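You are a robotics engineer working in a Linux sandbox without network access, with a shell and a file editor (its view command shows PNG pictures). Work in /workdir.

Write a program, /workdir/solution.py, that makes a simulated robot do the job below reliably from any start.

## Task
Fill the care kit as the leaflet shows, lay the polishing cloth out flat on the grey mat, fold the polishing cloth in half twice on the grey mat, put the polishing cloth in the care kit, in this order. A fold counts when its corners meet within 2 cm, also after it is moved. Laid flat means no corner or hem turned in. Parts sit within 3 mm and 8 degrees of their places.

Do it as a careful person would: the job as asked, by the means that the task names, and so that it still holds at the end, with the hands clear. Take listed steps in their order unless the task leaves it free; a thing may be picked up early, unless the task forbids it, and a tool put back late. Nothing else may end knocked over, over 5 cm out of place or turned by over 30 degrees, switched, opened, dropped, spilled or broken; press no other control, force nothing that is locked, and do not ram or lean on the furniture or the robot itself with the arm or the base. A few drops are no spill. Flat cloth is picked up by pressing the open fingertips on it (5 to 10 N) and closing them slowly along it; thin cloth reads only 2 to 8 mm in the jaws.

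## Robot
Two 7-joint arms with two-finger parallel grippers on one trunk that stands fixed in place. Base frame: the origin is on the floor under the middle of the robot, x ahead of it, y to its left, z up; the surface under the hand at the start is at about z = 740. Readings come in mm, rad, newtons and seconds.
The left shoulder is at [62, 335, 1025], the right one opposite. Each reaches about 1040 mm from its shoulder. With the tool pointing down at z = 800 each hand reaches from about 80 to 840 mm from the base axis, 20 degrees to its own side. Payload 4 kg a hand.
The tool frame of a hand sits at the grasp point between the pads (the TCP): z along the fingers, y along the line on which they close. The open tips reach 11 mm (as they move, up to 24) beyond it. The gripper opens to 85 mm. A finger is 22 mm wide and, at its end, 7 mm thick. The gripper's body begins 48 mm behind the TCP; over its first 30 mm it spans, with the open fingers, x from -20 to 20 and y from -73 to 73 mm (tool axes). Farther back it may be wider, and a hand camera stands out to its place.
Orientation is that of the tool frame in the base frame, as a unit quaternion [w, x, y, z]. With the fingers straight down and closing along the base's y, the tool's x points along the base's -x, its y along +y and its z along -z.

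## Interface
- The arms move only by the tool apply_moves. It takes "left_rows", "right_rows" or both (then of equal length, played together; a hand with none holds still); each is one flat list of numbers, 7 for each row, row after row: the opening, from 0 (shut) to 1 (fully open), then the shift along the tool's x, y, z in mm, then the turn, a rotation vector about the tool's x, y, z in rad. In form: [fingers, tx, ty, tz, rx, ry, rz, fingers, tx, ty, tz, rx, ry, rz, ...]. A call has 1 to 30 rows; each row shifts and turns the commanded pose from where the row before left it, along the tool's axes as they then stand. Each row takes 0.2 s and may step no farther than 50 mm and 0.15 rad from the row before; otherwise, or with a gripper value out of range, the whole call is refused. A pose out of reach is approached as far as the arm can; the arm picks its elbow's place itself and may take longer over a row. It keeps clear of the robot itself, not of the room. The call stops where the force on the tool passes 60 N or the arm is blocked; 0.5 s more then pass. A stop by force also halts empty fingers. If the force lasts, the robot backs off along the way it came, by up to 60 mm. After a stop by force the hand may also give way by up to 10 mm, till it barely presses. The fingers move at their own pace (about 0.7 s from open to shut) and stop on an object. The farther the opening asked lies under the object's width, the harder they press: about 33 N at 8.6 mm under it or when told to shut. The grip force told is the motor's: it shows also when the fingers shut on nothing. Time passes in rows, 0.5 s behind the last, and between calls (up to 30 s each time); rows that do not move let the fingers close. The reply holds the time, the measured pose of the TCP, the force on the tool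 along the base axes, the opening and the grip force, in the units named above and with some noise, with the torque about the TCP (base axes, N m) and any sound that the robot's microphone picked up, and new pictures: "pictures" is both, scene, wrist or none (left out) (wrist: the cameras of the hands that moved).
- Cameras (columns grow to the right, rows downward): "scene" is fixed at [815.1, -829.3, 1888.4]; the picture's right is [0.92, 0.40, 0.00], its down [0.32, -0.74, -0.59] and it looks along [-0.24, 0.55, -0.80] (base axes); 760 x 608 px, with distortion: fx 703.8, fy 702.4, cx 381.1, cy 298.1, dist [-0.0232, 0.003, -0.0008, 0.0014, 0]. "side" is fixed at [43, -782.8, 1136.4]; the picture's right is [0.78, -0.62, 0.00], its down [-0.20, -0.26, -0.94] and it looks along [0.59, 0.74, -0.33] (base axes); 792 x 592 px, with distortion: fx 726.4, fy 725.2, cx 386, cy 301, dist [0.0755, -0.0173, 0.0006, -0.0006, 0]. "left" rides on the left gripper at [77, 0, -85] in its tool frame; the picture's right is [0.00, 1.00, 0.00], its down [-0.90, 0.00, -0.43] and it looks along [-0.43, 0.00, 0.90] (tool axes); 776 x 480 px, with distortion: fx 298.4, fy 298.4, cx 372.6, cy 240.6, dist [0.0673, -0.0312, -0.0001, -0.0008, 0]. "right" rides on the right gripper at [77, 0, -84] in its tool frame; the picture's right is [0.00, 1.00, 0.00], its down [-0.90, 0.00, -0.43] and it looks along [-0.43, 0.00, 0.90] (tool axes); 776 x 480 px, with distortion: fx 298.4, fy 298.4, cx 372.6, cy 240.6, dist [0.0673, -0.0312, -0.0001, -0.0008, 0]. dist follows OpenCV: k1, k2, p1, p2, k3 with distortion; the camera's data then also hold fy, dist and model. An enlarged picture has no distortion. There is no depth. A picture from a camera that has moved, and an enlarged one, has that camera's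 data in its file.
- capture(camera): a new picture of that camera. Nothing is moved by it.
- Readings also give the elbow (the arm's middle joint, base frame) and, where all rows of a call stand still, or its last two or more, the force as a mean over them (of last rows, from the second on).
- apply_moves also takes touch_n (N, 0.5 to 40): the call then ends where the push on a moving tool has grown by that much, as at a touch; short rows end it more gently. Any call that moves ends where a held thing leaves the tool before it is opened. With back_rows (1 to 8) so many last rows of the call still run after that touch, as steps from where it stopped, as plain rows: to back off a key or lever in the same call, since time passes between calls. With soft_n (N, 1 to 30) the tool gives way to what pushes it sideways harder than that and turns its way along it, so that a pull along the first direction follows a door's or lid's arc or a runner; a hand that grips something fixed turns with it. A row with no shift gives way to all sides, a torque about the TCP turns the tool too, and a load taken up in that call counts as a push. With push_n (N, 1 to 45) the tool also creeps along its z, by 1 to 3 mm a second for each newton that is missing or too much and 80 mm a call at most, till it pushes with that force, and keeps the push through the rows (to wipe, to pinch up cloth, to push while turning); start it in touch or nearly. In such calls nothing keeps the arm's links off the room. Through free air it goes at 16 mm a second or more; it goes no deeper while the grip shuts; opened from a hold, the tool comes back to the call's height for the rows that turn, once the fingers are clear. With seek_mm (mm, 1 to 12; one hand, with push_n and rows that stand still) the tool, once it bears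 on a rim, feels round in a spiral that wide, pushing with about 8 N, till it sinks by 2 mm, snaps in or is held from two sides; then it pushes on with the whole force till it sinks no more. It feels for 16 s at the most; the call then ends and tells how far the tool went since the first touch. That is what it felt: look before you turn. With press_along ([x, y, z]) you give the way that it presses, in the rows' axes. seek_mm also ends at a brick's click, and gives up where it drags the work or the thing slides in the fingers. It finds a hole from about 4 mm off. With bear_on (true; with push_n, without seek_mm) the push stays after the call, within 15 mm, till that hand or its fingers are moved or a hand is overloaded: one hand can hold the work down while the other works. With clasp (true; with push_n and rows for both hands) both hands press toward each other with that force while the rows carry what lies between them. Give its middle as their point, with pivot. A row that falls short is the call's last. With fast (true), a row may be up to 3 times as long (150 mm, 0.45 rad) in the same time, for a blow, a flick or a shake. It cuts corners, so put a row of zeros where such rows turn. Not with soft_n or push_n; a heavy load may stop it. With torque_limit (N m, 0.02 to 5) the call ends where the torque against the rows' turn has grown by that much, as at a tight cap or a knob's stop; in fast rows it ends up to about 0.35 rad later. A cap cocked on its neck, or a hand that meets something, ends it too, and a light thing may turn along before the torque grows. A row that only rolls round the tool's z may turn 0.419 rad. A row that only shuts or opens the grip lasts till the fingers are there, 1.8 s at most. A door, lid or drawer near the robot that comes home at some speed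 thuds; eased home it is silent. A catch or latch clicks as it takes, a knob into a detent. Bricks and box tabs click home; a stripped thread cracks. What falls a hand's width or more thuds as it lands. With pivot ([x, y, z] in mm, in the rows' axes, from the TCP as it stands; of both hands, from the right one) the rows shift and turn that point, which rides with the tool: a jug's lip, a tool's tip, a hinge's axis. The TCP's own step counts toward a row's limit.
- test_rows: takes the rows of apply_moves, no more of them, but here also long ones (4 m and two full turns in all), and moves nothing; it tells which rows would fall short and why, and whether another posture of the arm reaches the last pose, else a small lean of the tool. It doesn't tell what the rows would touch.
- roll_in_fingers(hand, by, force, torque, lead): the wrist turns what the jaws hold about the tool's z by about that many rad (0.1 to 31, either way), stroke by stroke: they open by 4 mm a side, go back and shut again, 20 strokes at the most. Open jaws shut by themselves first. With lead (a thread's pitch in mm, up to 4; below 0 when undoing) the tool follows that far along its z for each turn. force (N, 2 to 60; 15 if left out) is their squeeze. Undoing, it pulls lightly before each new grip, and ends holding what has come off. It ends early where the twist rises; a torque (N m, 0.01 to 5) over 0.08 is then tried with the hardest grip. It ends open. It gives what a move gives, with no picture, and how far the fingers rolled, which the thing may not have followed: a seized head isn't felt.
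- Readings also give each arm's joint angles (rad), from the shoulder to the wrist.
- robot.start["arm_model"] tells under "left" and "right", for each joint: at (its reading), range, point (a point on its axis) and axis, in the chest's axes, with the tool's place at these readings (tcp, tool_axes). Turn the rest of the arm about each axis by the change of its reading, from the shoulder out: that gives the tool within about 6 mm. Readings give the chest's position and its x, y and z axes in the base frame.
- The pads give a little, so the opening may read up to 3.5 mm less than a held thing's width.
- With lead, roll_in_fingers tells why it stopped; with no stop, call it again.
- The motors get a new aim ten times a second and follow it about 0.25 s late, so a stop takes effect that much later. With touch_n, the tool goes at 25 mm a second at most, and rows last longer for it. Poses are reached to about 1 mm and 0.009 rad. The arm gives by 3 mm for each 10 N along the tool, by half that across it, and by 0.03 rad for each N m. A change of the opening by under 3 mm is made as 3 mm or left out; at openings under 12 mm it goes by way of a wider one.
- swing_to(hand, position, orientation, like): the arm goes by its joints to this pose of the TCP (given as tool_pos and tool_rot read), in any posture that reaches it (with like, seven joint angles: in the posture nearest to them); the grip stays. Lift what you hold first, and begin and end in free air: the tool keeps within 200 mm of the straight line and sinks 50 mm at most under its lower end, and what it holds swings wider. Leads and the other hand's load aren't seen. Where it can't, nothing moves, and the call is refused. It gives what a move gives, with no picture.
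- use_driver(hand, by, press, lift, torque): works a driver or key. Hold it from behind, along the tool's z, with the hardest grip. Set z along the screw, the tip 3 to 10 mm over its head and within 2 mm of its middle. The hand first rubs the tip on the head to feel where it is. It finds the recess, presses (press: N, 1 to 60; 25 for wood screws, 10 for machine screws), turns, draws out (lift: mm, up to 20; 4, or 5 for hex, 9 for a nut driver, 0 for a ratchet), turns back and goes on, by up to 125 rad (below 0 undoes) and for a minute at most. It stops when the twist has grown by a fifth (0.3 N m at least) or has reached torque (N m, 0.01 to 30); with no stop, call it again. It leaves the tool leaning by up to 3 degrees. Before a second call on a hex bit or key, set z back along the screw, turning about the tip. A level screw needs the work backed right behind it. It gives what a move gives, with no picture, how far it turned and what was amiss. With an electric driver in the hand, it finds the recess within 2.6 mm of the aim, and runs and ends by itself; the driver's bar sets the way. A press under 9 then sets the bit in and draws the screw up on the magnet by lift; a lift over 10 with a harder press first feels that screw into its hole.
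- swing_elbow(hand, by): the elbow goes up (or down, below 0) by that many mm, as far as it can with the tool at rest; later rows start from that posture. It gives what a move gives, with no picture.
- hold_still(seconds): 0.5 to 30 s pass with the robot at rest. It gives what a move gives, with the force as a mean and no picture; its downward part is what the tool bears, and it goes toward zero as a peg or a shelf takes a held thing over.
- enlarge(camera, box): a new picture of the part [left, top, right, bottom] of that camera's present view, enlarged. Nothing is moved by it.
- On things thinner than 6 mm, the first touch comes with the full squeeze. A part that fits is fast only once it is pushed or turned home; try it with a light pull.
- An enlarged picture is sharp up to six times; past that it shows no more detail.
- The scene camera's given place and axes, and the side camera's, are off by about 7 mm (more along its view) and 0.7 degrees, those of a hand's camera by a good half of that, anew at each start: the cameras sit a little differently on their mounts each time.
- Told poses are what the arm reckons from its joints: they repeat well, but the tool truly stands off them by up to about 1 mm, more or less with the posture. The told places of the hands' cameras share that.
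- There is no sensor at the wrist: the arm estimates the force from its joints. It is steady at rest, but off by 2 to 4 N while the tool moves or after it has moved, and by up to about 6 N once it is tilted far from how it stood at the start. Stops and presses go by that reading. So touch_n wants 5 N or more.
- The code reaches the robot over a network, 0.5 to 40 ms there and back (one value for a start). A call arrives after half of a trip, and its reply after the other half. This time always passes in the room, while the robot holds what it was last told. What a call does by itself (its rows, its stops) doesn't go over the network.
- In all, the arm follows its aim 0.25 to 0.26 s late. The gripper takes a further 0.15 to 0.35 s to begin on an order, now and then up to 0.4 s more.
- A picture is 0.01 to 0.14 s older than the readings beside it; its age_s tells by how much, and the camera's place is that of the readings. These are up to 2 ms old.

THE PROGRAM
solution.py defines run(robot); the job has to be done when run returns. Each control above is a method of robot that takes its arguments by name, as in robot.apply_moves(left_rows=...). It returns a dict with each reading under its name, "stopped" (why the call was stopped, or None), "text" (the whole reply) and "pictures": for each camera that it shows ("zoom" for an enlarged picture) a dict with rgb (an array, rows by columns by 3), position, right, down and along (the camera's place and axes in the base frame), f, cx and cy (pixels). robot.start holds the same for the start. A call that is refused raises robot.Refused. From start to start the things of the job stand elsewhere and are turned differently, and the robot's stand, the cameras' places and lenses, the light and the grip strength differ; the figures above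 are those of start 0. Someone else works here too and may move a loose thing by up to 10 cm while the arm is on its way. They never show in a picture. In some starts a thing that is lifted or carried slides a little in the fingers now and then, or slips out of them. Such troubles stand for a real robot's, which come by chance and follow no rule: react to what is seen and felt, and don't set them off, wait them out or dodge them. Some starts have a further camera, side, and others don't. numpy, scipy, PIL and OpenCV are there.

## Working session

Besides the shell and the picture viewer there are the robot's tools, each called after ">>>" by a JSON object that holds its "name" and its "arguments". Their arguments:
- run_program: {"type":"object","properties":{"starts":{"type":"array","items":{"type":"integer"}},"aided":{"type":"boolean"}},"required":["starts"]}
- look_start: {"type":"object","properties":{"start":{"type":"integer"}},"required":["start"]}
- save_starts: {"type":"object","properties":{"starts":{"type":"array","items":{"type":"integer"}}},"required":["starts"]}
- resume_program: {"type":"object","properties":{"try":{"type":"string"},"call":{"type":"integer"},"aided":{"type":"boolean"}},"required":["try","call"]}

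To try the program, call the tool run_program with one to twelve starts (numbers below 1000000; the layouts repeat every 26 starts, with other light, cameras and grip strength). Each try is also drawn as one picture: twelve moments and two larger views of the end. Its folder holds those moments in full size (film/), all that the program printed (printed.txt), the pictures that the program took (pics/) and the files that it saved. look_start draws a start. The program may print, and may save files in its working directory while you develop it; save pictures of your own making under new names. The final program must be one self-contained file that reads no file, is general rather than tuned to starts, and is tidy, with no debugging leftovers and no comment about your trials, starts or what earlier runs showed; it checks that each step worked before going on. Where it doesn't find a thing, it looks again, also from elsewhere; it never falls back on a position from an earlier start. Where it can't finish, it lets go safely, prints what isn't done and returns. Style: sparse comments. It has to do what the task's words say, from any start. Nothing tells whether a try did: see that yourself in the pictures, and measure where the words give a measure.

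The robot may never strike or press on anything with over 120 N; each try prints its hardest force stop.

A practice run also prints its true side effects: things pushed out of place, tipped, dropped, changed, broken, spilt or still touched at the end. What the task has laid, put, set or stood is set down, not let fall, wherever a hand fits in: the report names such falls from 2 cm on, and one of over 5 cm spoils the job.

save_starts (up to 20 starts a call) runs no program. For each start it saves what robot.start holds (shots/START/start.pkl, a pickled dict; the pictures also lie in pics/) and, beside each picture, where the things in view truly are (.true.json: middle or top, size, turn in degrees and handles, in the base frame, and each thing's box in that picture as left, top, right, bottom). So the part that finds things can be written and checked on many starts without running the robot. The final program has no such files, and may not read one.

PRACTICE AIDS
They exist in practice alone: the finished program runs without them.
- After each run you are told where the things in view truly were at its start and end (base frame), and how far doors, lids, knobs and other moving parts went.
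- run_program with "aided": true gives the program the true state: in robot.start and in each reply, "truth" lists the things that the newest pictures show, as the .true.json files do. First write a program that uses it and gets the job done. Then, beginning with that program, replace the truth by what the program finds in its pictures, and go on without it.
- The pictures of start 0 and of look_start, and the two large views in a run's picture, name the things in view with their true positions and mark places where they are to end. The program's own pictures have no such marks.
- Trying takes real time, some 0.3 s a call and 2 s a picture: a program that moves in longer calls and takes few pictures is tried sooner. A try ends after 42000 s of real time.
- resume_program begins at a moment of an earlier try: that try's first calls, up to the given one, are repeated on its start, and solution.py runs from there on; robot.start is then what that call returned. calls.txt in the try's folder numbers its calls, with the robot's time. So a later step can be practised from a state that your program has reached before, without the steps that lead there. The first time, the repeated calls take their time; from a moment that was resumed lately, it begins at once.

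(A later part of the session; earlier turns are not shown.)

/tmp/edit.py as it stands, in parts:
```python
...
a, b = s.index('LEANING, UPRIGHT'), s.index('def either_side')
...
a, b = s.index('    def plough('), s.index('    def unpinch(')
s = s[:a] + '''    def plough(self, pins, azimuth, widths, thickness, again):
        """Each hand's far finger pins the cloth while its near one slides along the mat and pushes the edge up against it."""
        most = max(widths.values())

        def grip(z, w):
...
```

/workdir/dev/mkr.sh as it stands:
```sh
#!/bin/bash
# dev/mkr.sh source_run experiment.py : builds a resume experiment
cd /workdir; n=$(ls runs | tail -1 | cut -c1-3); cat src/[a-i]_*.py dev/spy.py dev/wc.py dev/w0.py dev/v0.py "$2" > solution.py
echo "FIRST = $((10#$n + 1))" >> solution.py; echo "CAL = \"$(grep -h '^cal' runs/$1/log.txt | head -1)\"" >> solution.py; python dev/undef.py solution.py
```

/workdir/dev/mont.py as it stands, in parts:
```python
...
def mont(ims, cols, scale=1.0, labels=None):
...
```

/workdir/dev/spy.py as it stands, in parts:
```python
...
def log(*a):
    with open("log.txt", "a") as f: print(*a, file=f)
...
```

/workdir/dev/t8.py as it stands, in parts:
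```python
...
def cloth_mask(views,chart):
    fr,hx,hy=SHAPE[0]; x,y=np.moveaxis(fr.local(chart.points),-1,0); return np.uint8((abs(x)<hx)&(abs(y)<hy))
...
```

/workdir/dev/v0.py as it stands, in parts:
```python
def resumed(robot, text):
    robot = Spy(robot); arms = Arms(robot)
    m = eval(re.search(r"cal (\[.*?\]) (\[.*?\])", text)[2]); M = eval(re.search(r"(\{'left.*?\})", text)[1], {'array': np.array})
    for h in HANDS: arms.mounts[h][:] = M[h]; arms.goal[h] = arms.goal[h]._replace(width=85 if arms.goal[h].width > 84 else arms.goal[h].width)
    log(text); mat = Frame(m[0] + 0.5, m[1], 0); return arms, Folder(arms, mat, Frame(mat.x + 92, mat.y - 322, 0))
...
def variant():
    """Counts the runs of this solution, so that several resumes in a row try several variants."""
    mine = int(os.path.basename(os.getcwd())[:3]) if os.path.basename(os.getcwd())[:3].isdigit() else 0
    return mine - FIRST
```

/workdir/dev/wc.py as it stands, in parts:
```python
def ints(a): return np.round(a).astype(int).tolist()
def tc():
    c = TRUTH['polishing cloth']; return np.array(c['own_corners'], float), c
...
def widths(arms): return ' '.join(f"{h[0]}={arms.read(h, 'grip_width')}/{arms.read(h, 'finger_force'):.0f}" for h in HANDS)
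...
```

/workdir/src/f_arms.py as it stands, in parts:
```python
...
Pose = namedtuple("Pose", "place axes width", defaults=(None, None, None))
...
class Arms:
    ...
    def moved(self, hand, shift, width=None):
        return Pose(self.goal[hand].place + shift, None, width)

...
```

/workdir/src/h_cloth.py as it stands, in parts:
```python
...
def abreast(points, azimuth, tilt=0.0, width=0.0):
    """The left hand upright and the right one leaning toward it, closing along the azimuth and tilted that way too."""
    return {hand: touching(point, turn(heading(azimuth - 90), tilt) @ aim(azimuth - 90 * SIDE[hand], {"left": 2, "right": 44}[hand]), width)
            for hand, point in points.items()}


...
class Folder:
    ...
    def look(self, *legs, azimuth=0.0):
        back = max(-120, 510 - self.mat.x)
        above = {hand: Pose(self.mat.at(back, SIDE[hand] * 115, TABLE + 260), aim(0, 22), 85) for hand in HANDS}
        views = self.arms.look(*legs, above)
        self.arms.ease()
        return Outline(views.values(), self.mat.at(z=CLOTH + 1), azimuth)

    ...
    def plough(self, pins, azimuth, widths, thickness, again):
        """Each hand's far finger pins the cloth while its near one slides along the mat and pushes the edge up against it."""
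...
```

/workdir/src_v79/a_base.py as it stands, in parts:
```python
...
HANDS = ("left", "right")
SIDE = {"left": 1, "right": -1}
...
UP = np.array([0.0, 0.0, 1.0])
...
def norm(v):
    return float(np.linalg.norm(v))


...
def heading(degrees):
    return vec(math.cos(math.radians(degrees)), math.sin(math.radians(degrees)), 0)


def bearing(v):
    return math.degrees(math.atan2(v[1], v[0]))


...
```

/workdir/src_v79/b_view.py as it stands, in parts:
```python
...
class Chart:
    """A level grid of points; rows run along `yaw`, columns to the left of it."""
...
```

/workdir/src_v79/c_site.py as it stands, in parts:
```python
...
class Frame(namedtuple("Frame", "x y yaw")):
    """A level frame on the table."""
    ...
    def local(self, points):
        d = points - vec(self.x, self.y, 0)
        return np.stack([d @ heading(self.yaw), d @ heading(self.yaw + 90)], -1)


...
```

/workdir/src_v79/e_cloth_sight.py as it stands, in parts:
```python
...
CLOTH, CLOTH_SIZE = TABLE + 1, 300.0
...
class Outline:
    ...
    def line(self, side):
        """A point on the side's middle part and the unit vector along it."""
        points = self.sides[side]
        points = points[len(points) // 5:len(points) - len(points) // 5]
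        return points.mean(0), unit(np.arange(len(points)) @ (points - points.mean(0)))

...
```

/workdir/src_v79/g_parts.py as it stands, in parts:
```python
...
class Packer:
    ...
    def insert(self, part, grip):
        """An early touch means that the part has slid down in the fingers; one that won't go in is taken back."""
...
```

>>> {"name": "run_program", "arguments": {"starts": [550,553]}}

```text
start 550: the program ran to its end; ended at 358 s after 120 calls; force stops 0; side effects: none; picture: runs/082_start550/film.png
truly, at the start (base frame, mm): link tube middle [554.0, 398.0, 769.0], turned 162.0 degrees; cleaner bottle middle [542.0, 258.0, 776.0], turned -160.0 degrees; polish tin middle [718.0, 300.0, 754.0], turned -124.0 degrees; black loupe middle [609.0, 278.0, 757.0], turned -77.0 degrees; polishing cloth middle [602.0, 53.0, 748.0], its own corners [[488.0, 96.0, 741.0], [424.0, 30.0, 749.0], [683.0, -49.0, 741.0], [736.0, 184.0, 742.0]], 45% lying open; grey mat top [615.0, 40.0, 740.0], turned -90.0 degrees; care kit top [557.0, -282.0, 745.0], turned -90.0 degrees; care kit middle [595.0, -282.0, 753.0], turned -90.0 degrees
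truly, at the end (base frame, mm): link tube middle [707.0, -367.0, 774.0], turned 145.0 degrees; cleaner bottle middle [707.0, -200.0, 781.0], turned -161.0 degrees; polish tin middle [708.0, -255.0, 759.0], turned -132.0 degrees; black loupe middle [707.0, -316.0, 762.0], turned -75.0 degrees; polishing cloth middle [553.0, -292.0, 748.0], its own corners [[599.0, -201.0, 752.0], [593.0, -208.0, 754.0], [587.0, -192.0, 746.0], [581.0, -192.0, 749.0]], 27% lying open; grey mat top [615.0, 40.0, 740.0], turned -90.0 degrees; care kit top [557.0, -282.0, 745.0], turned -90.0 degrees; care kit middle [595.0, -282.0, 753.0], turned -90.0 degrees; care kit leaflet middle [915.0, -130.0, 873.0], turned -79.0 degrees; steel clamp nut middle [478.0, -644.0, 755.0], turned -90.0 degrees; tool rest middle [545.0, -666.0, 765.0], turned -90.0 degrees
The kit is filled, and the cloth lies folded in it.

start 553: the program ran to its end; ended at 336 s after 107 calls; force stops 0; side effects: none; picture: runs/082_start553/film.png
truly, at the start (base frame, mm): link tube middle [719.0, 203.0, 769.0], turned 174.0 degrees; cleaner bottle middle [400.0, 178.0, 776.0], turned 180.0 degrees; polish tin middle [541.0, 337.0, 754.0], turned -51.0 degrees; black loupe middle [557.0, 218.0, 757.0], turned 67.0 degrees; polishing cloth middle [546.0, -59.0, 748.0], its own corners [[426.0, -30.0, 741.0], [374.0, -103.0, 742.0], [635.0, -151.0, 741.0], [660.0, 88.0, 742.0]], 44% lying open; grey mat top [565.0, -60.0, 740.0], turned -90.0 degrees; care kit top [507.0, -382.0, 745.0], turned -90.0 degrees; care kit middle [545.0, -382.0, 753.0], turned -90.0 degrees; care kit leaflet middle [848.0, -254.0, 873.0], turned -87.0 degrees
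truly, at the end (base frame, mm): link tube middle [657.0, -467.0, 774.0], turned 176.0 degrees; cleaner bottle middle [656.0, -300.0, 781.0], turned 173.0 degrees; polish tin middle [656.0, -358.0, 759.0], turned -55.0 degrees; black loupe middle [658.0, -417.0, 762.0], turned 69.0 degrees; polishing cloth middle [505.0, -400.0, 749.0], its own corners [[557.0, -313.0, 752.0], [536.0, -319.0, 756.0], [544.0, -304.0, 746.0], [542.0, -306.0, 750.0]], 26% lying open; grey mat top [565.0, -60.0, 740.0], turned -90.0 degrees; care kit top [507.0, -382.0, 745.0], turned -90.0 degrees; care kit middle [545.0, -382.0, 753.0], turned -90.0 degrees; care kit leaflet middle [848.0, -254.0, 873.0], turned -87.0 degrees; steel clamp nut middle [428.0, -744.0, 755.0], turned -90.0 degrees; tool rest middle [495.0, -766.0, 765.0], turned -90.0 degrees
The kit is filled, and the cloth lies folded in it.
```

```bash
cd /workdir; for s in 522 524 527 528 534; do echo $s; ls runs/081_start$s/pics | tr '\n' ' '; echo; done; cat dev/mont.py; ls dev
```

```text
522
000_left.json 000_left.png 000_right.json 000_right.png 000_scene.json 000_scene.png 000_side.json 000_side.png 005_left.json 005_left.png 005_right.json 005_right.png 006_left.json 006_left.png 006_right.json 006_right.png 008_left.json 008_left.png 008_right.json 008_right.png 009_left.json 009_left.png 009_right.json 009_right.png 013_left.json 013_left.png 013_right.json 013_right.png 025_left.json 025_left.png 025_right.json 025_right.png 028_left.json 028_left.png 028_right.json 028_right.png 038_left.json 038_left.png 038_right.json 038_right.png 043_left.json 043_left.png 045_left.json 045_left.png 045_right.json 045_right.png 053_left.json 053_left.png 053_right.json 053_right.png 054_left.json 054_left.png 054_right.json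 054_right.png 056_left.json 056_left.png 056_right.json 056_right.png 060_zoom.json 060_zoom.png 068_zoom.json 068_zoom.png 069_left.json 069_left.png 069_right.json 069_right.png 071_left.json 071_left.png 071_right.json 071_right.png 
524
000_left.json 000_left.png 000_right.json 000_right.png 000_scene.json 000_scene.png 000_side.json 000_side.png 005_left.json 005_left.png 005_right.json 005_right.png 006_left.json 006_left.png 006_right.json 006_right.png 008_left.json 008_left.png 008_right.json 008_right.png 009_left.json 009_left.png 009_right.json 009_right.png 013_left.json 013_left.png 013_right.json 013_right.png 028_left.json 028_left.png 028_right.json 028_right.png 031_left.json 031_left.png 031_right.json 031_right.png 040_left.json 040_left.png 040_right.json 040_right.png 044_left.json 044_left.png 047_left.json 047_left.png 047_right.json 047_right.png 054_left.json 054_left.png 054_right.json 054_right.png 057_left.json 057_left.png 057_right.json 057_right.png 058_left.json 058_left.png 058_right.json 058_right.png 062_zoom.json 062_zoom.png 071_zoom.json 071_zoom.png 072_left.json 072_left.png 072_right.json 072_right.png 073_left.json 073_left.png 073_right.json 073_right.png 
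527
000_left.json 000_left.png 000_right.json 000_right.png 000_scene.json 000_scene.png 000_side.json 000_side.png 005_left.json 005_left.png 005_right.json 005_right.png 006_left.json 006_left.png 006_right.json 006_right.png 008_left.json 008_left.png 008_right.json 008_right.png 009_left.json 009_left.png 009_right.json 009_right.png 012_left.json 012_left.png 012_right.json 012_right.png 026_left.json 026_left.png 026_right.json 026_right.png 029_left.json 029_left.png 029_right.json 029_right.png 032_left.json 032_left.png 032_right.json 032_right.png 041_left.json 041_left.png 041_right.json 041_right.png 046_left.json 046_left.png 048_left.json 048_left.png 048_right.json 048_right.png 055_left.json 055_left.png 055_right.json 055_right.png 056_left.json 056_left.png 056_right.json 056_right.png 058_left.json 058_left.png 058_right.json 058_right.png 062_zoom.json 062_zoom.png 070_zoom.json 070_zoom.png 071_left.json 071_left.png 071_right.json 071_right.png 072_left.json 072_left.png 072_right.json 072_right.png 
528
000_left.json 000_left.png 000_right.json 000_right.png 000_scene.json 000_scene.png 000_side.json 000_side.png 005_left.json 005_left.png 005_right.json 005_right.png 006_left.json 006_left.png 006_right.json 006_right.png 008_left.json 008_left.png 008_right.json 008_right.png 009_left.json 009_left.png 009_right.json 009_right.png 013_left.json 013_left.png 013_right.json 013_right.png 026_left.json 026_left.png 026_right.json 026_right.png 030_left.json 030_left.png 030_right.json 030_right.png 039_left.json 039_left.png 039_right.json 039_right.png 043_left.json 043_left.png 046_left.json 046_left.png 046_right.json 046_right.png 053_left.json 053_left.png 053_right.json 053_right.png 056_left.json 056_left.png 056_right.json 056_right.png 057_left.json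 057_left.png 057_right.json 057_right.png 061_zoom.json 061_zoom.png 069_zoom.json 069_zoom.png 070_left.json 070_left.png 070_right.json 070_right.png 071_left.json 071_left.png 071_right.json 071_right.png 
534
000_left.json 000_left.png 000_right.json 000_right.png 000_scene.json 000_scene.png 000_side.json 000_side.png 005_left.json 005_left.png 005_right.json 005_right.png 006_left.json 006_left.png 006_right.json 006_right.png 008_left.json 008_left.png 008_right.json 008_right.png 009_left.json 009_left.png 009_right.json 009_right.png 013_left.json 013_left.png 013_right.json 013_right.png 024_left.json 024_left.png 024_right.json 024_right.png 027_left.json 027_left.png 027_right.json 027_right.png 030_left.json 030_left.png 030_right.json 030_right.png 039_left.json 039_left.png 039_right.json 039_right.png 044_left.json 044_left.png 047_left.json 047_left.png 047_right.json 047_right.png 054_left.json 054_left.png 054_right.json 054_right.png 057_left.json 057_left.png 057_right.json 057_right.png 058_left.json 058_left.png 058_right.json 058_right.png 062_zoom.json 062_zoom.png 071_zoom.json 071_zoom.png 072_left.json 072_left.png 072_right.json 072_right.png 073_left.json 073_left.png 073_right.json 073_right.png 
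import sys, cv2, numpy as np
def mont(ims, cols, scale=1.0, labels=None):
    out=[]
    h=max(i.shape[0] for i in ims); w=max(i.shape[1] for i in ims)
    for k,i in enumerate(ims):
        c=np.zeros((h,w,3),np.uint8); c[:i.shape[0],:i.shape[1]]=i if i.ndim==3 else i[...,None]
        c=cv2.resize(c,None,fx=scale,fy=scale,interpolation=cv2.INTER_AREA if scale<1 else cv2.INTER_CUBIC)
        if labels: cv2.putText(c,str(labels[k]),(5,20),0,0.6,(0,0,255),2)
        out.append(c)
    while len(out)%cols: out.append(np.zeros_like(out[0]))
    return np.vstack([np.hstack(out[i:i+cols]) for i in range(0,len(out),cols)])
if __name__=='__main__':
    o=sys.argv[1]; cols=int(sys.argv[2]); sc=float(sys.argv[3]); fs=sys.argv[4:]
    cv2.imwrite(o,mont([cv2.imread(f) for f in fs],cols,sc,[f.replace('pics/','').replace('.png','')[-22:] for f in fs]))
after.py
cases.py
core0.py
crop.py
cz.py
e1.py
e10.py
e11.py
e12.py
e13.py
e2.py
e3.py
e4.py
e5.py
e6.py
e7.py
e8.py
e9.py
f1.py
fake.py
final.sh
folds.py
ik.py
last.sh
lg.sh
lr.sh
mk.sh
mkr.sh
mont.py
off.py
p1.py
p2.py
p3.py
p4.py
p5.py
p6.py
pv.py
rel.py
rl.py
show.sh
spy.py
sq.py
st.py
t1.py
t10.py
t11.py
t12.py
t13.py
t14.py
t15.py
t16.py
t17.py
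t18.py
t19.py
t2.py
t20.py
t21.py
t3.py
t4.py
t5.py
t6.py
t7.py
t8.py
t9.py
top.py
truth.py
tv.py
undef.py
v0.py
v1.py
v2.py
w0.py
w1.py
w2.py
w3.py
w4.py
w5.py
w6.py
wc.py
x1.py
x2.py
x3.py
x4.py
x5.py
x6.py
x7.py
x8.py
x9.py
y1.py
y2.py
z1.py
z2.py
z3.py
zz.sh
```

```bash
cd /workdir; R=runs/081_start; python dev/mont.py /tmp/a.png 2 1.0 ${R}522/pics/045_left.png ${R}522/pics/045_right.png ${R}524/pics/047_left.png ${R}524/pics/047_right.png ${R}527/pics/048_left.png ${R}527/pics/048_right.png ${R}528/pics/046_left.png ${R}528/pics/046_right.png; python dev/mont.py /tmp/b.png 2 1.0 ${R}522/pics/053_left.png ${R}522/pics/053_right.png ${R}524/pics/054_left.png ${R}524/pics/054_right.png ${R}527/pics/055_left.png ${R}527/pics/055_right.png ${R}528/pics/053_left.png ${R}528/pics/053_right.png; cat dev/top.py dev/sq.py
```

```text
# top views of the cloth at each look of a run:  python dev/top.py out.png cols run [run...]   (run:call,call to pick)
import sys; sys.path.insert(0,'/workdir/dev')
exec(open('/workdir/dev/off.py').read())
from mont import mont
def topview(V,centre,half=215,cell=1.0):
    ch=Chart(centre,(half,half),cell); acc=0; w=0
    for h,v in V.items():
        c=v.sample(v.clear,ch.points); side=(ch.points[...,1]-centre[1])*SIDE[h]
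        c=(c>0.99)*(1e-3+(side>0)); acc=acc+v.sample(v.rgb,ch.points)*c[...,None]; w=w+c
    im=(acc/np.maximum(w,1e-6)[...,None])[::-1,::-1]
    return np.ascontiguousarray(np.clip(im,0,255).astype(np.uint8)[...,::-1]),ch
if __name__=='__main__':
    ims=[];labs=[]
    for a in sys.argv[3:]:
        run,_,pick=a.partition(':'); M=mounts_of(run); F=frames(run)
        for n,r,T in F:
            if pick and str(n) not in pick.split(','): continue
            if not pick and (n<5 or len(r['pictures'])!=2): continue
            c=vec(*T['grey mat_top']['top']); V=views_of(r,M)
            im,ch=topview(V,c+UP*1)
            for k,p in enumerate(T['polishing cloth']['own_corners']):
                u,v=int(215-(p[1]-c[1])),int(215-(p[0]-c[0])); cv2.circle(im,(u,v),3,(255,0,0),1); cv2.putText(im,str(k),(u+4,v),0,0.4,(255,0,0),1)
            ims.append(im); labs.append(f"{run[-3:]} {n}")
    cv2.imwrite('/workdir/view/'+sys.argv[1],mont(ims,int(sys.argv[2]),1.0,labs))
# zoomed top views round the cloth:  python dev/sq.py out.png cols half run:call,call ...
import sys; sys.path.insert(0,'/workdir/dev')
exec(open('/workdir/dev/top.py').read().split("if __name__")[0])
ims=[];labs=[]; half=int(sys.argv[3]); cell=half/215
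for a in sys.argv[4:]:
    run,_,pick=a.partition(':'); M=mounts_of(run)
    for n,r,T in frames(run):
        if str(n) not in pick.split(','): continue
        t=T['polishing cloth']; C=np.array(t['own_corners']); c=level(t['centre'],C[:,2].min()+1); V=views_of(r,M)
        if 'right' in V: V={'right':V['right']}
        im,ch=topview(V,c,half,cell)
        for k,p in enumerate(C):
            u,v=int(215-(p[1]-c[1])/cell),int(215-(p[0]-c[0])/cell); cv2.circle(im,(u,v),2,(255,0,0),1); cv2.putText(im,str(k),(u+4,v),0,0.4,(255,0,0),1)
        ims.append(im); labs.append(f"{run[-3:]} {n}")
cv2.imwrite('/workdir/view/'+sys.argv[1],mont(ims,int(sys.argv[2]),1.0,labs))
```

View /tmp/a.png

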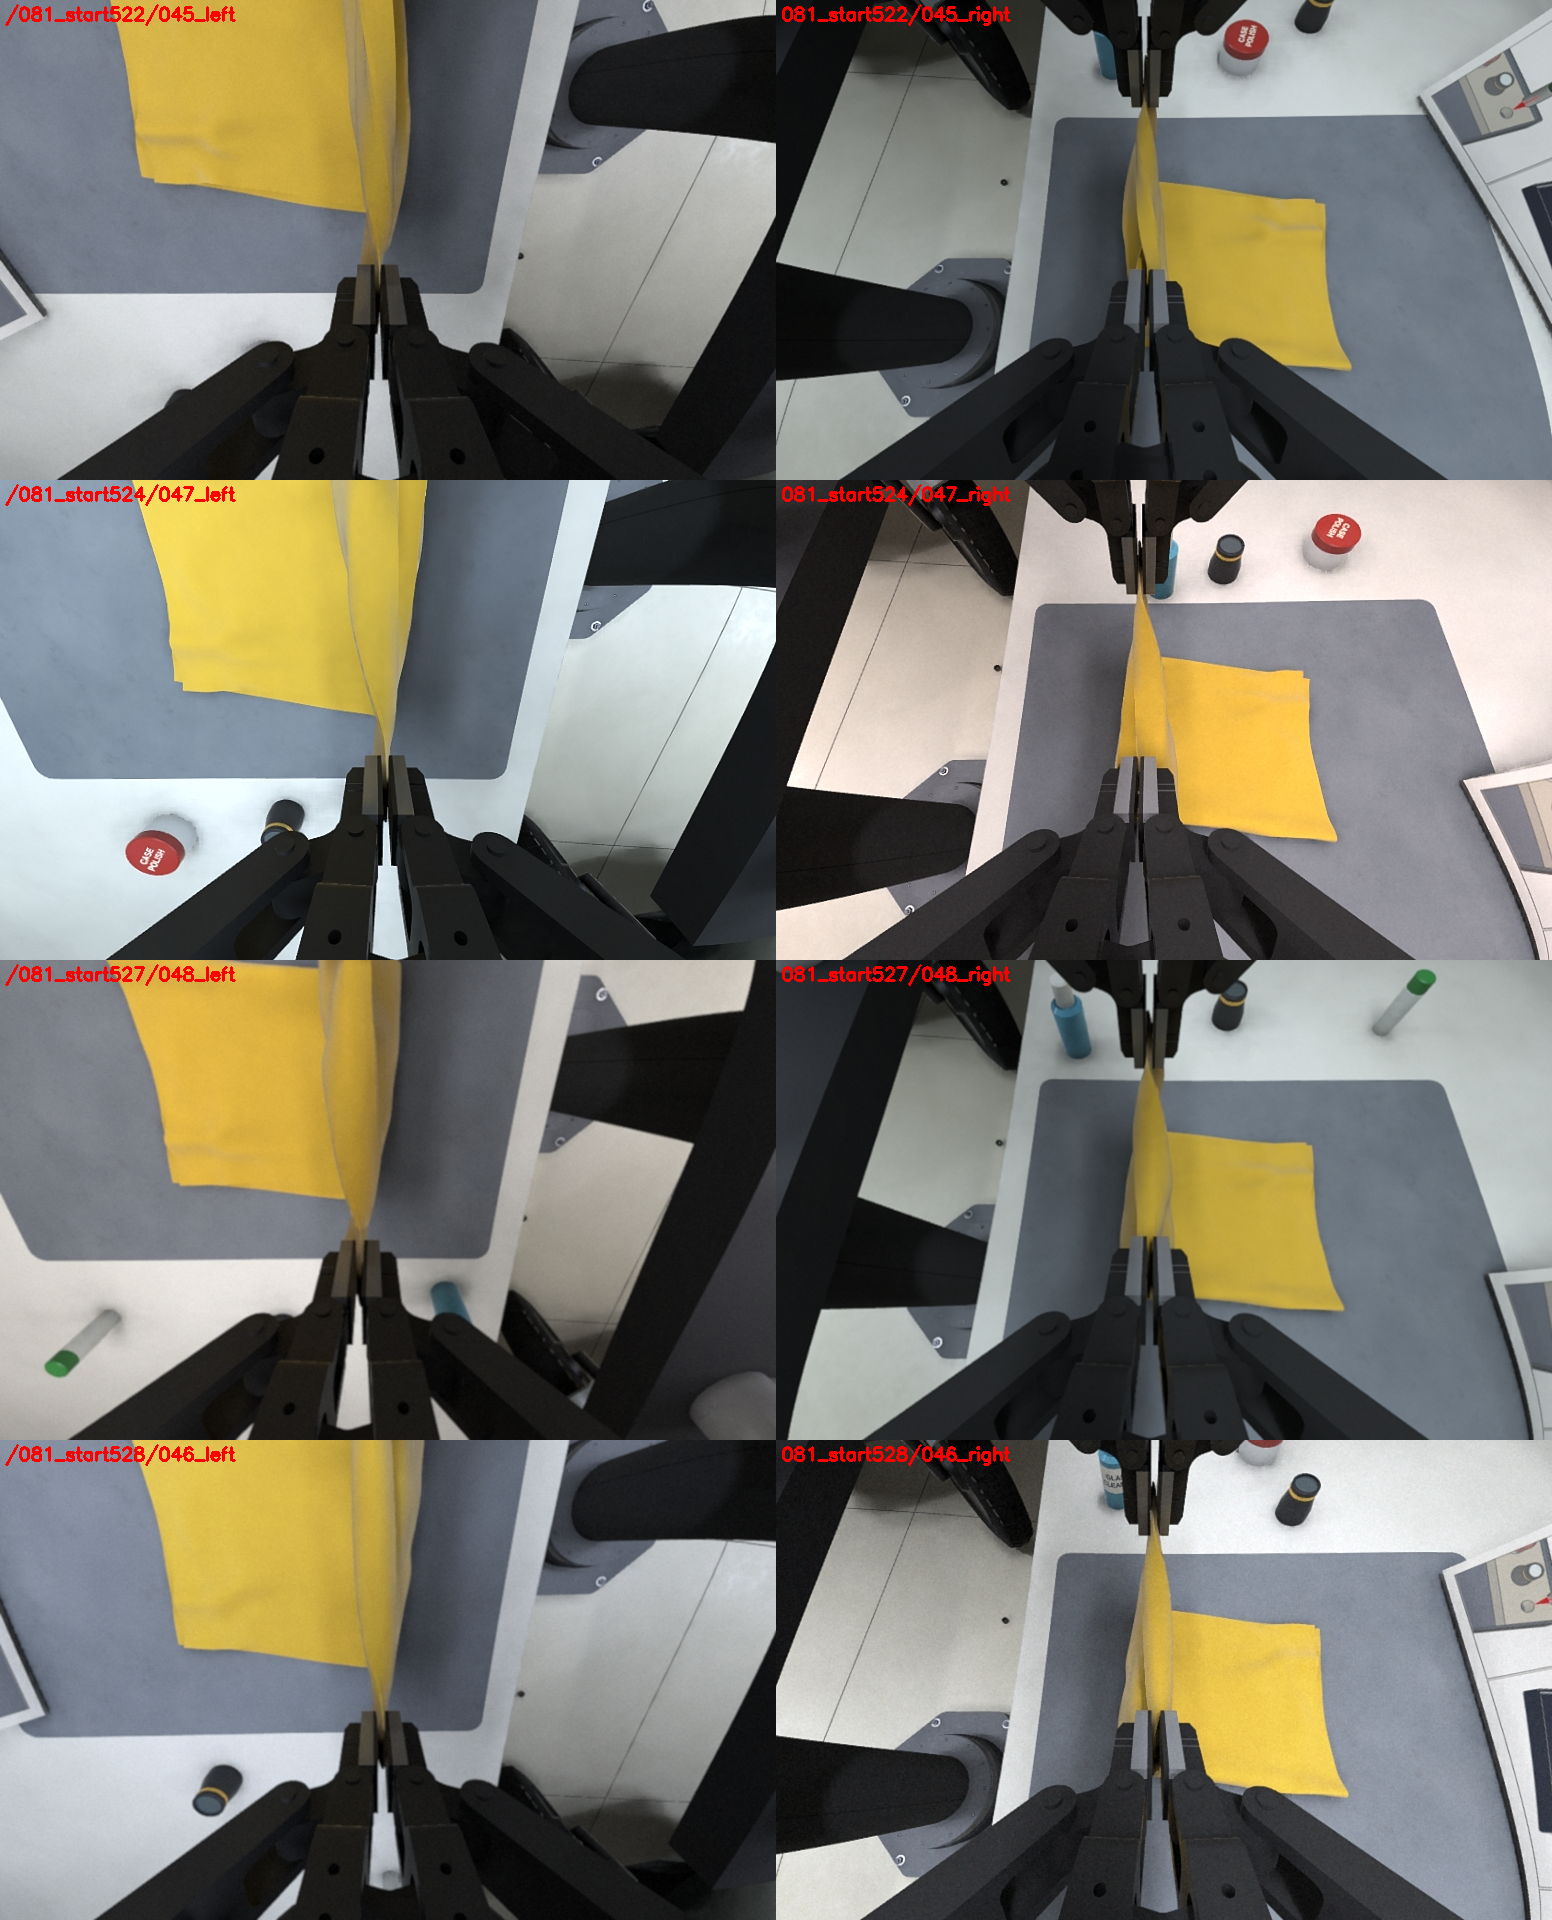

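View /tmp/b.png

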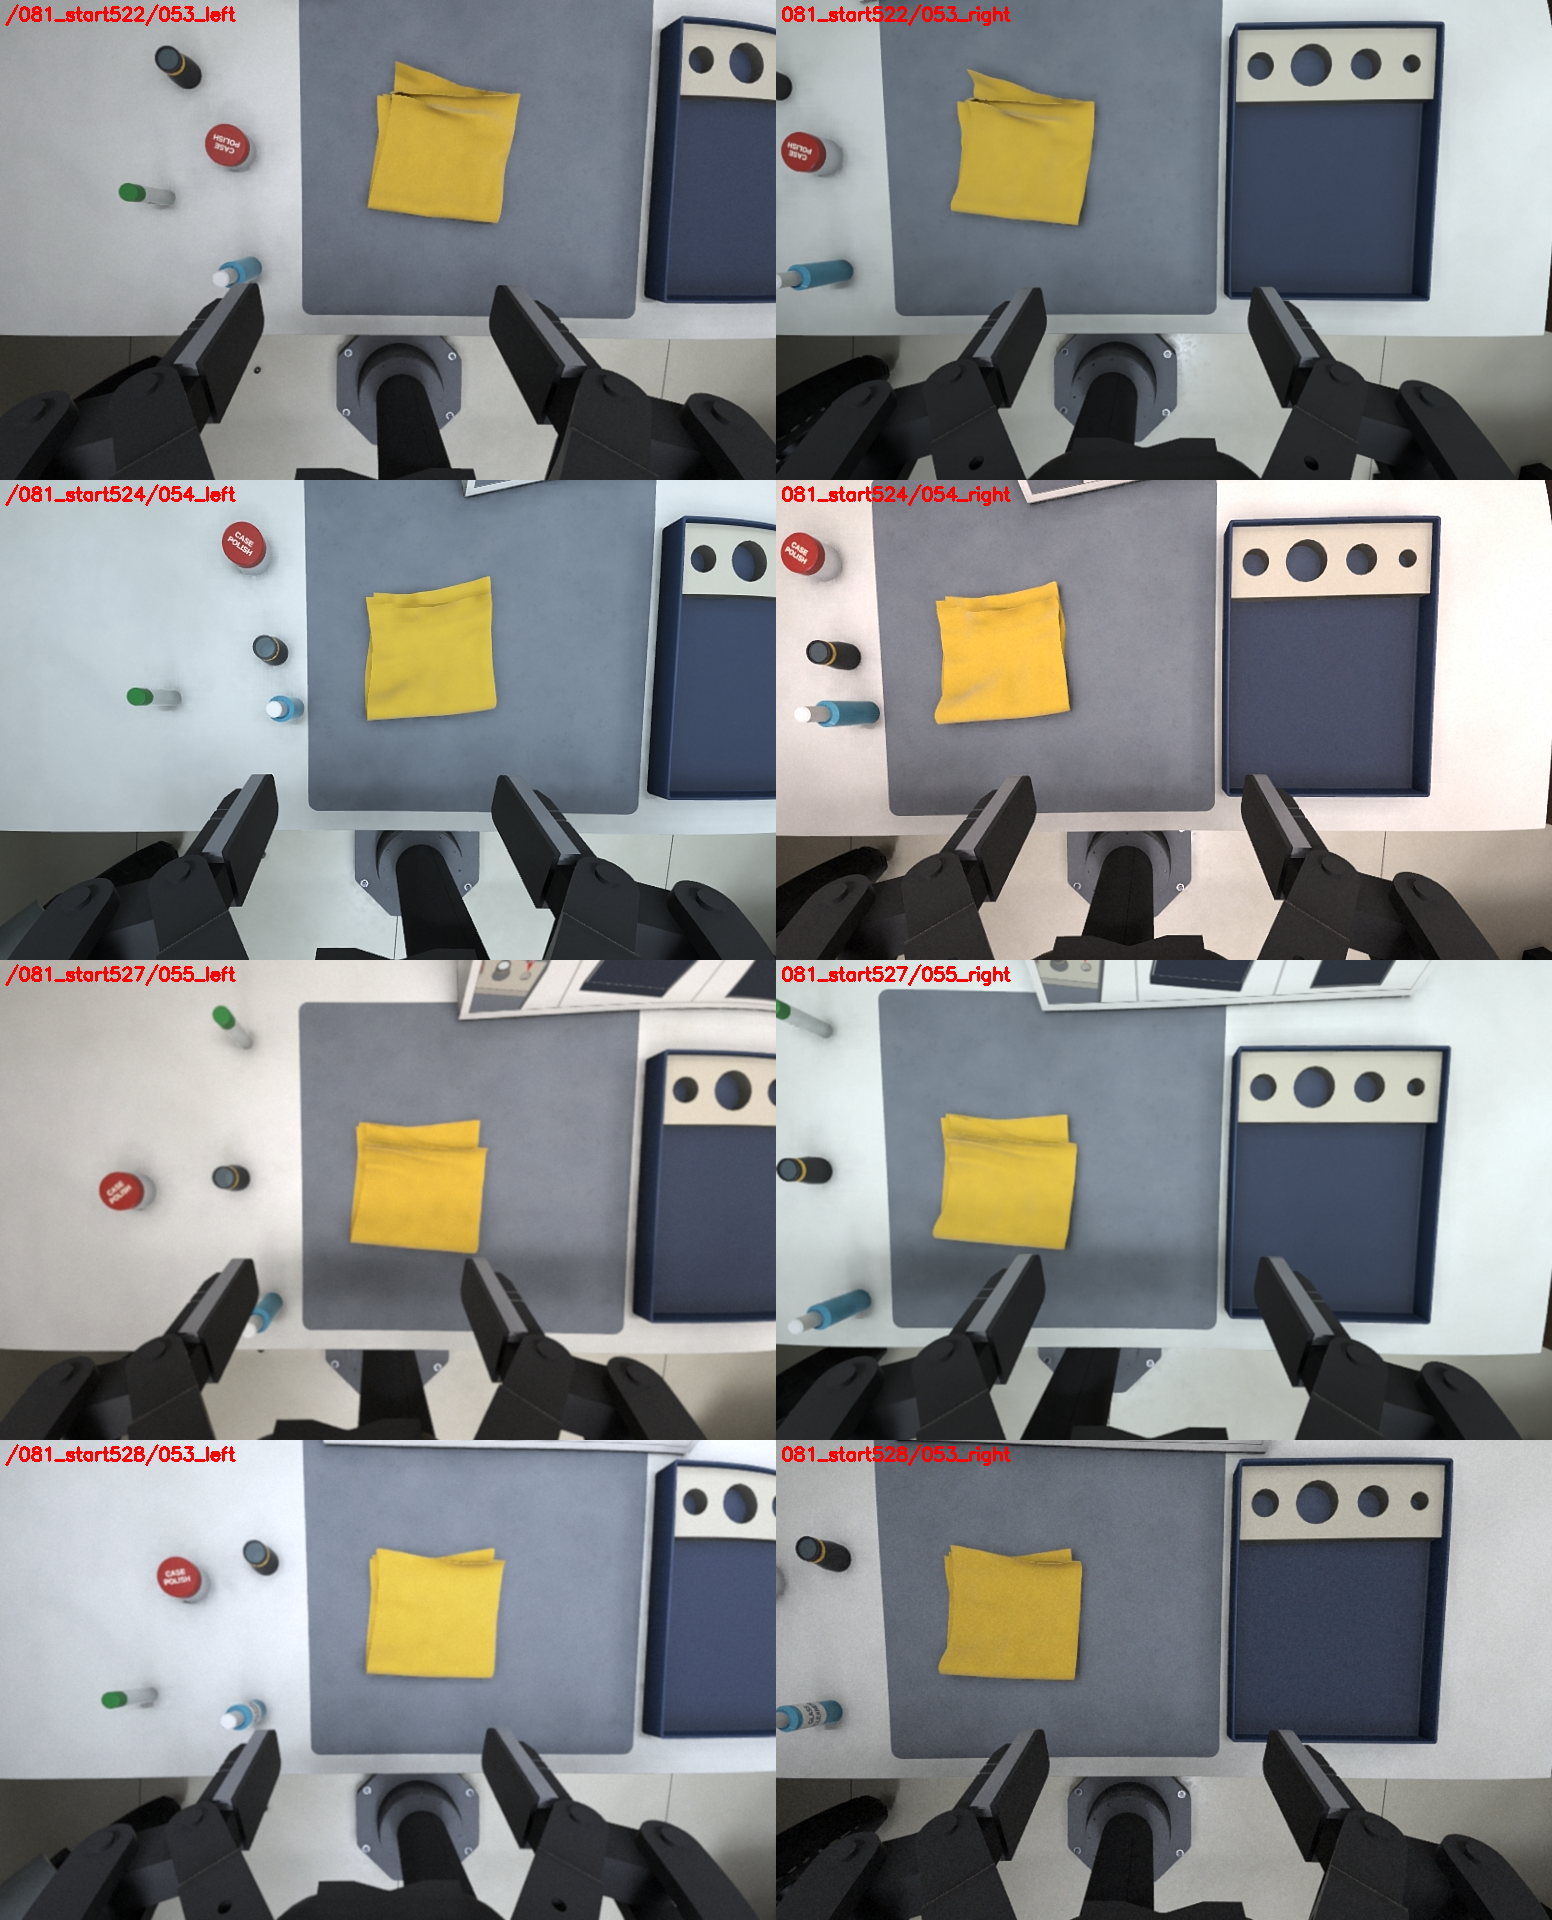

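```bash
cd /workdir; python - <<'E'
import cv2, numpy as np, sys
sys.path.insert(0,'dev')
from mont import mont
R='runs/081_start'
L=[('522','053',(350,40,540,240)),('524','054',(340,70,530,270)),('527','055',(320,130,510,330)),('528','053',(340,80,530,280)),('534','054',(330,70,520,270))]
ims=[]
for s,n,b in L:
    im=cv2.imread(f'{R}{s}/pics/{n}_left.png')
    hsv=cv2.cvtColor(im,cv2.COLOR_BGR2HSV); m=(hsv[...,1]>150)&(abs(hsv[...,0].astype(int)-24)<9)
    ys,xs=np.nonzero(m); cx,cy=int(np.median(xs)),int(np.median(ys))
    c=im[cy-100:cy+90,cx-95:cx+95]
    g=c[...,2].astype(np.float32)+c[...,1]
    mm=m[cy-100:cy+90,cx-95:cx+95]
    g=np.clip((g-np.median(g[mm]))*2.5+150,0,255).astype(np.uint8)
    ims+= [cv2.resize(c,None,fx=2.6,fy=2.6,interpolation=cv2.INTER_CUBIC), cv2.cvtColor(cv2.resize(g,None,fx=2.6,fy=2.6,interpolation=cv2.INTER_CUBIC),cv2.COLOR_GRAY2BGR)]
cv2.imwrite('/tmp/a.png',mont(ims,4))
E
```

```text
(no output)
```

View /tmp/a.png

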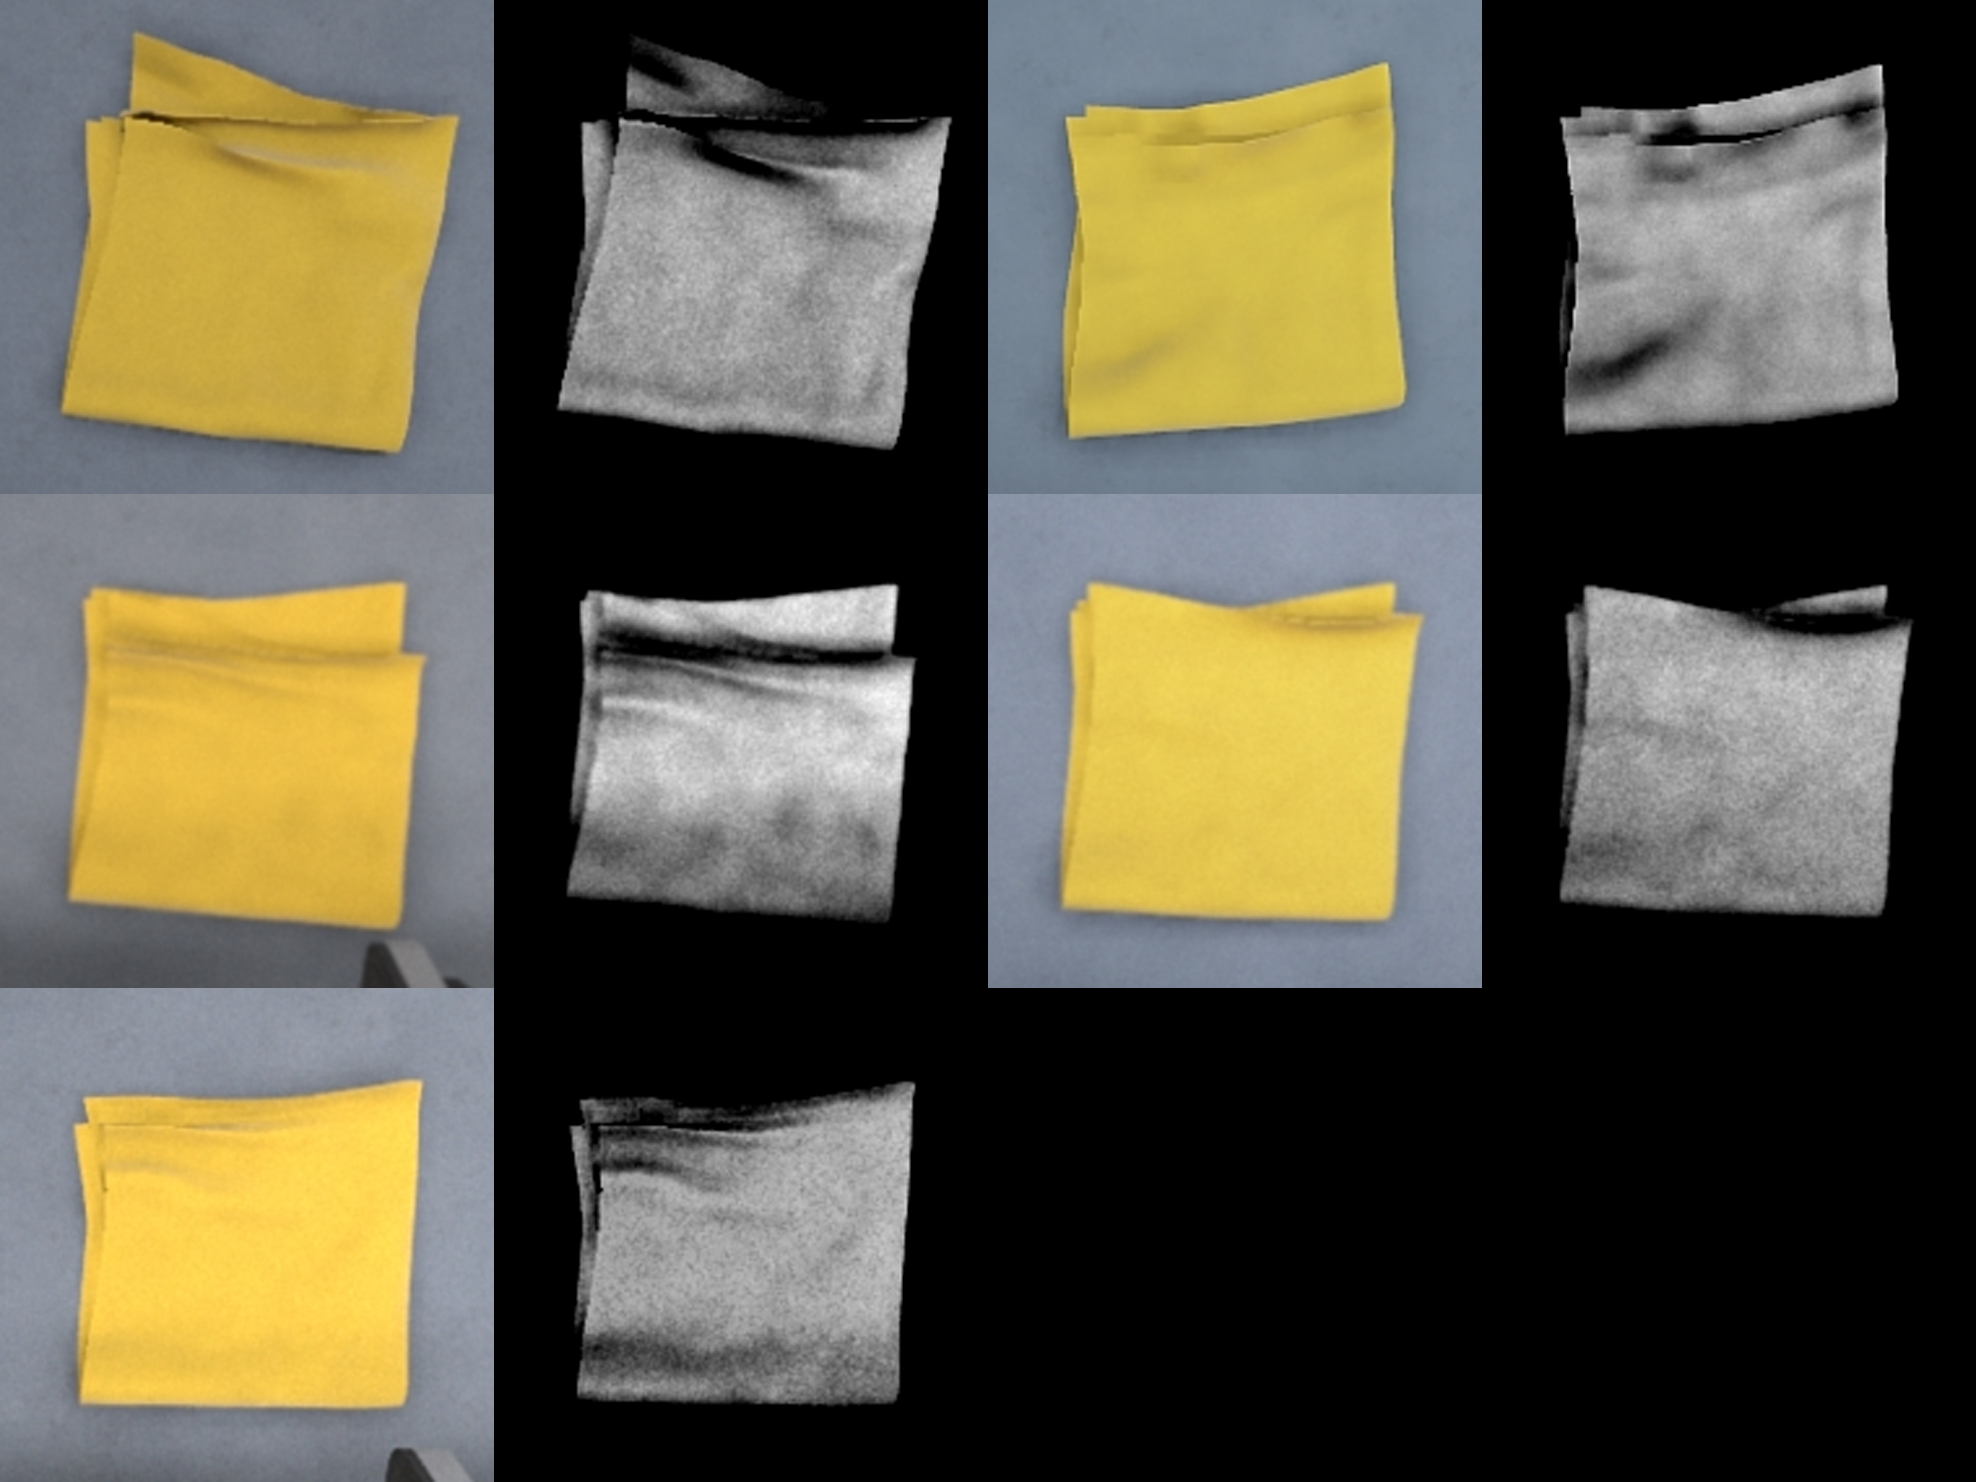

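```bash
cd /workdir; cat > dev/e14.py <<'E'
def run(robot):
    arms, f = resumed(robot, CAL); V = {**BASE, **VARIANTS[variant() % len(VARIANTS)]}; log(os.getcwd(), V); mat, kit = f.mat, f.kit
    def tell(tag):
        C = tc()[0]
        log(f'[{arms.robot.n}]', tag, widths(arms), ints(C[2]), 'rel', ints((C - C[2])[[3, 0, 1]]), 'max', int(max(norm(a - b) for a in C for b in C)))
    def go(tag, *legs, **k):
        arms.go(*legs, pictures='wrist', **k); tell(tag)
    strip = f.look(azimuth=-15); deep = {"left": 46, "right": 34}
    point, back = strip.line(0)
    frame = Frame(*point[:2], bearing(-back))
    x, y = frame.local(strip.points).T
    close = y[x < x.min() + 40]
    hem = close.max()
    lanes = {"left": hem - 14, "right": close.min() + 17}
    pins = {hand: frame.at(x[abs(y - lanes[hand]) < 8].min() + deep[hand], lanes[hand]) for hand in HANDS}
    f.plough(pins, frame.yaw, {hand: deep[hand] + 12 for hand in HANDS}, 2.4, False)
    go('shut', {h: Pose() for h in HANDS})
    go('up', {hand: arms.moved(hand, UP * 50 - back * 15) for hand in HANDS}, step=15, holding=HANDS)
    end = Frame(min(710, mat.x + 60), mat.y + 135, 0)
    def at(x, z, share, width=0, ahead=0):
        points = {hand: end.at(x + ahead - (deep[hand] - 3 * (hand == "right")) * share, lanes[hand] - hem, CLOTH + z) for hand in HANDS}
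        return abreast(points, end.yaw, 0, width)
    views = arms.look(at(-255, 75, -0.4), at(-205, 100, -0.2), at(-150, 112, 0), step=20, holding=HANDS, free=False); tell('tail')
    chart = Chart(end.at(0, -75, CLOTH + 1), (110, 150), 1.0)
    points = chart.points[cloth_mask(views.values(), chart) > 0]
    tips = [points[np.argmax(points @ heading(SIDE[hand] * 45))] for hand in HANDS]
    end = Frame(*tips[0][:2], bearing(tips[0] - tips[1]) - 90)
    x, y = end.local(points).T
    end = Frame(*end.at(x[y > -30].max() - 23, y[x > -30].max() - 4.5)[:2], end.yaw); log(end)
    go('mid', at(-68, 60, 0.6), step=20)
    go('down', at(-15, 20, 1), {**at(0, 7, 1), "step": 8}, step=20)
    def opened(x, z, width): return at(x, z, 1, width, width / 2)
    go('open', *(opened(-w / 8, 7, w) for w in (0, 14, 28, 42, 56, 56, 56, 56)))
    go('rise', {**opened(-7, 62, 56), "step": 20}, opened(-7, 62, 56))
    go('pin', {**opened(-22, 62, 0), "rows": 3}, {**opened(-22, 62, 0), "rows": 3}, opened(-22, 20, 0), {**opened(-22, -0.5, 0), "step": 8})
    go('half', *(opened(-22, -0.5, w) for w in range(0, 46, 5)))
    go('iron', *(opened(-22, -0.5, w) for w in (*range(50, 86, 5), 85, 85)))
    go('end', {**opened(-22, 25, 85), "step": 10}, opened(-22, 90, 85))
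BASE = {}
VARIANTS = [{}]
E
dev/mkr.sh 081_start527 dev/e14.py | tail -3
```

```text
NO ATTRIBUTE CORNER_TAIL 1192
NO ATTRIBUTE CORNER_PINCH 1192
NO ATTRIBUTE HALF 386
```

>>> {"name": "resume_program", "arguments": {"try": "081_start527", "call": 28, "aided": true}}

```text
start 527: the program ran to its end; ended at 133 s after 14 calls; force stops 0; side effects: none; picture: runs/083_start527/film.png
truly, at the start (base frame, mm): link tube middle [719.0, 203.0, 769.0], turned 174.0 degrees; cleaner bottle middle [400.0, 178.0, 776.0], turned 180.0 degrees; polish tin middle [541.0, 337.0, 754.0], turned -51.0 degrees; black loupe middle [557.0, 218.0, 757.0], turned 67.0 degrees; polishing cloth middle [546.0, -59.0, 748.0], its own corners [[426.0, -30.0, 741.0], [374.0, -103.0, 742.0], [635.0, -151.0, 741.0], [660.0, 88.0, 742.0]], 44% lying open; grey mat top [565.0, -60.0, 740.0], turned -90.0 degrees; care kit top [507.0, -382.0, 745.0], turned -90.0 degrees; care kit middle [545.0, -382.0, 753.0], turned -90.0 degrees; care kit leaflet middle [848.0, -254.0, 873.0], turned -87.0 degrees
truly, at the end (base frame, mm): link tube middle [719.0, 203.0, 769.0], turned 174.0 degrees; cleaner bottle middle [400.0, 178.0, 776.0], turned 180.0 degrees; polish tin middle [541.0, 337.0, 754.0], turned -51.0 degrees; black loupe middle [557.0, 218.0, 757.0], turned 67.0 degrees; polishing cloth middle [545.0, -1.0, 744.0], its own corners [[613.0, 68.0, 747.0], [613.0, 64.0, 750.0], [625.0, 72.0, 741.0], [619.0, 76.0, 743.0]], 28% lying open; grey mat top [565.0, -60.0, 740.0], turned -90.0 degrees; care kit top [507.0, -382.0, 745.0], turned -90.0 degrees; care kit leaflet middle [848.0, -254.0, 873.0], turned -87.0 degrees; care kit middle [545.0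, -382.0, 753.0], turned -90.0 degrees
```

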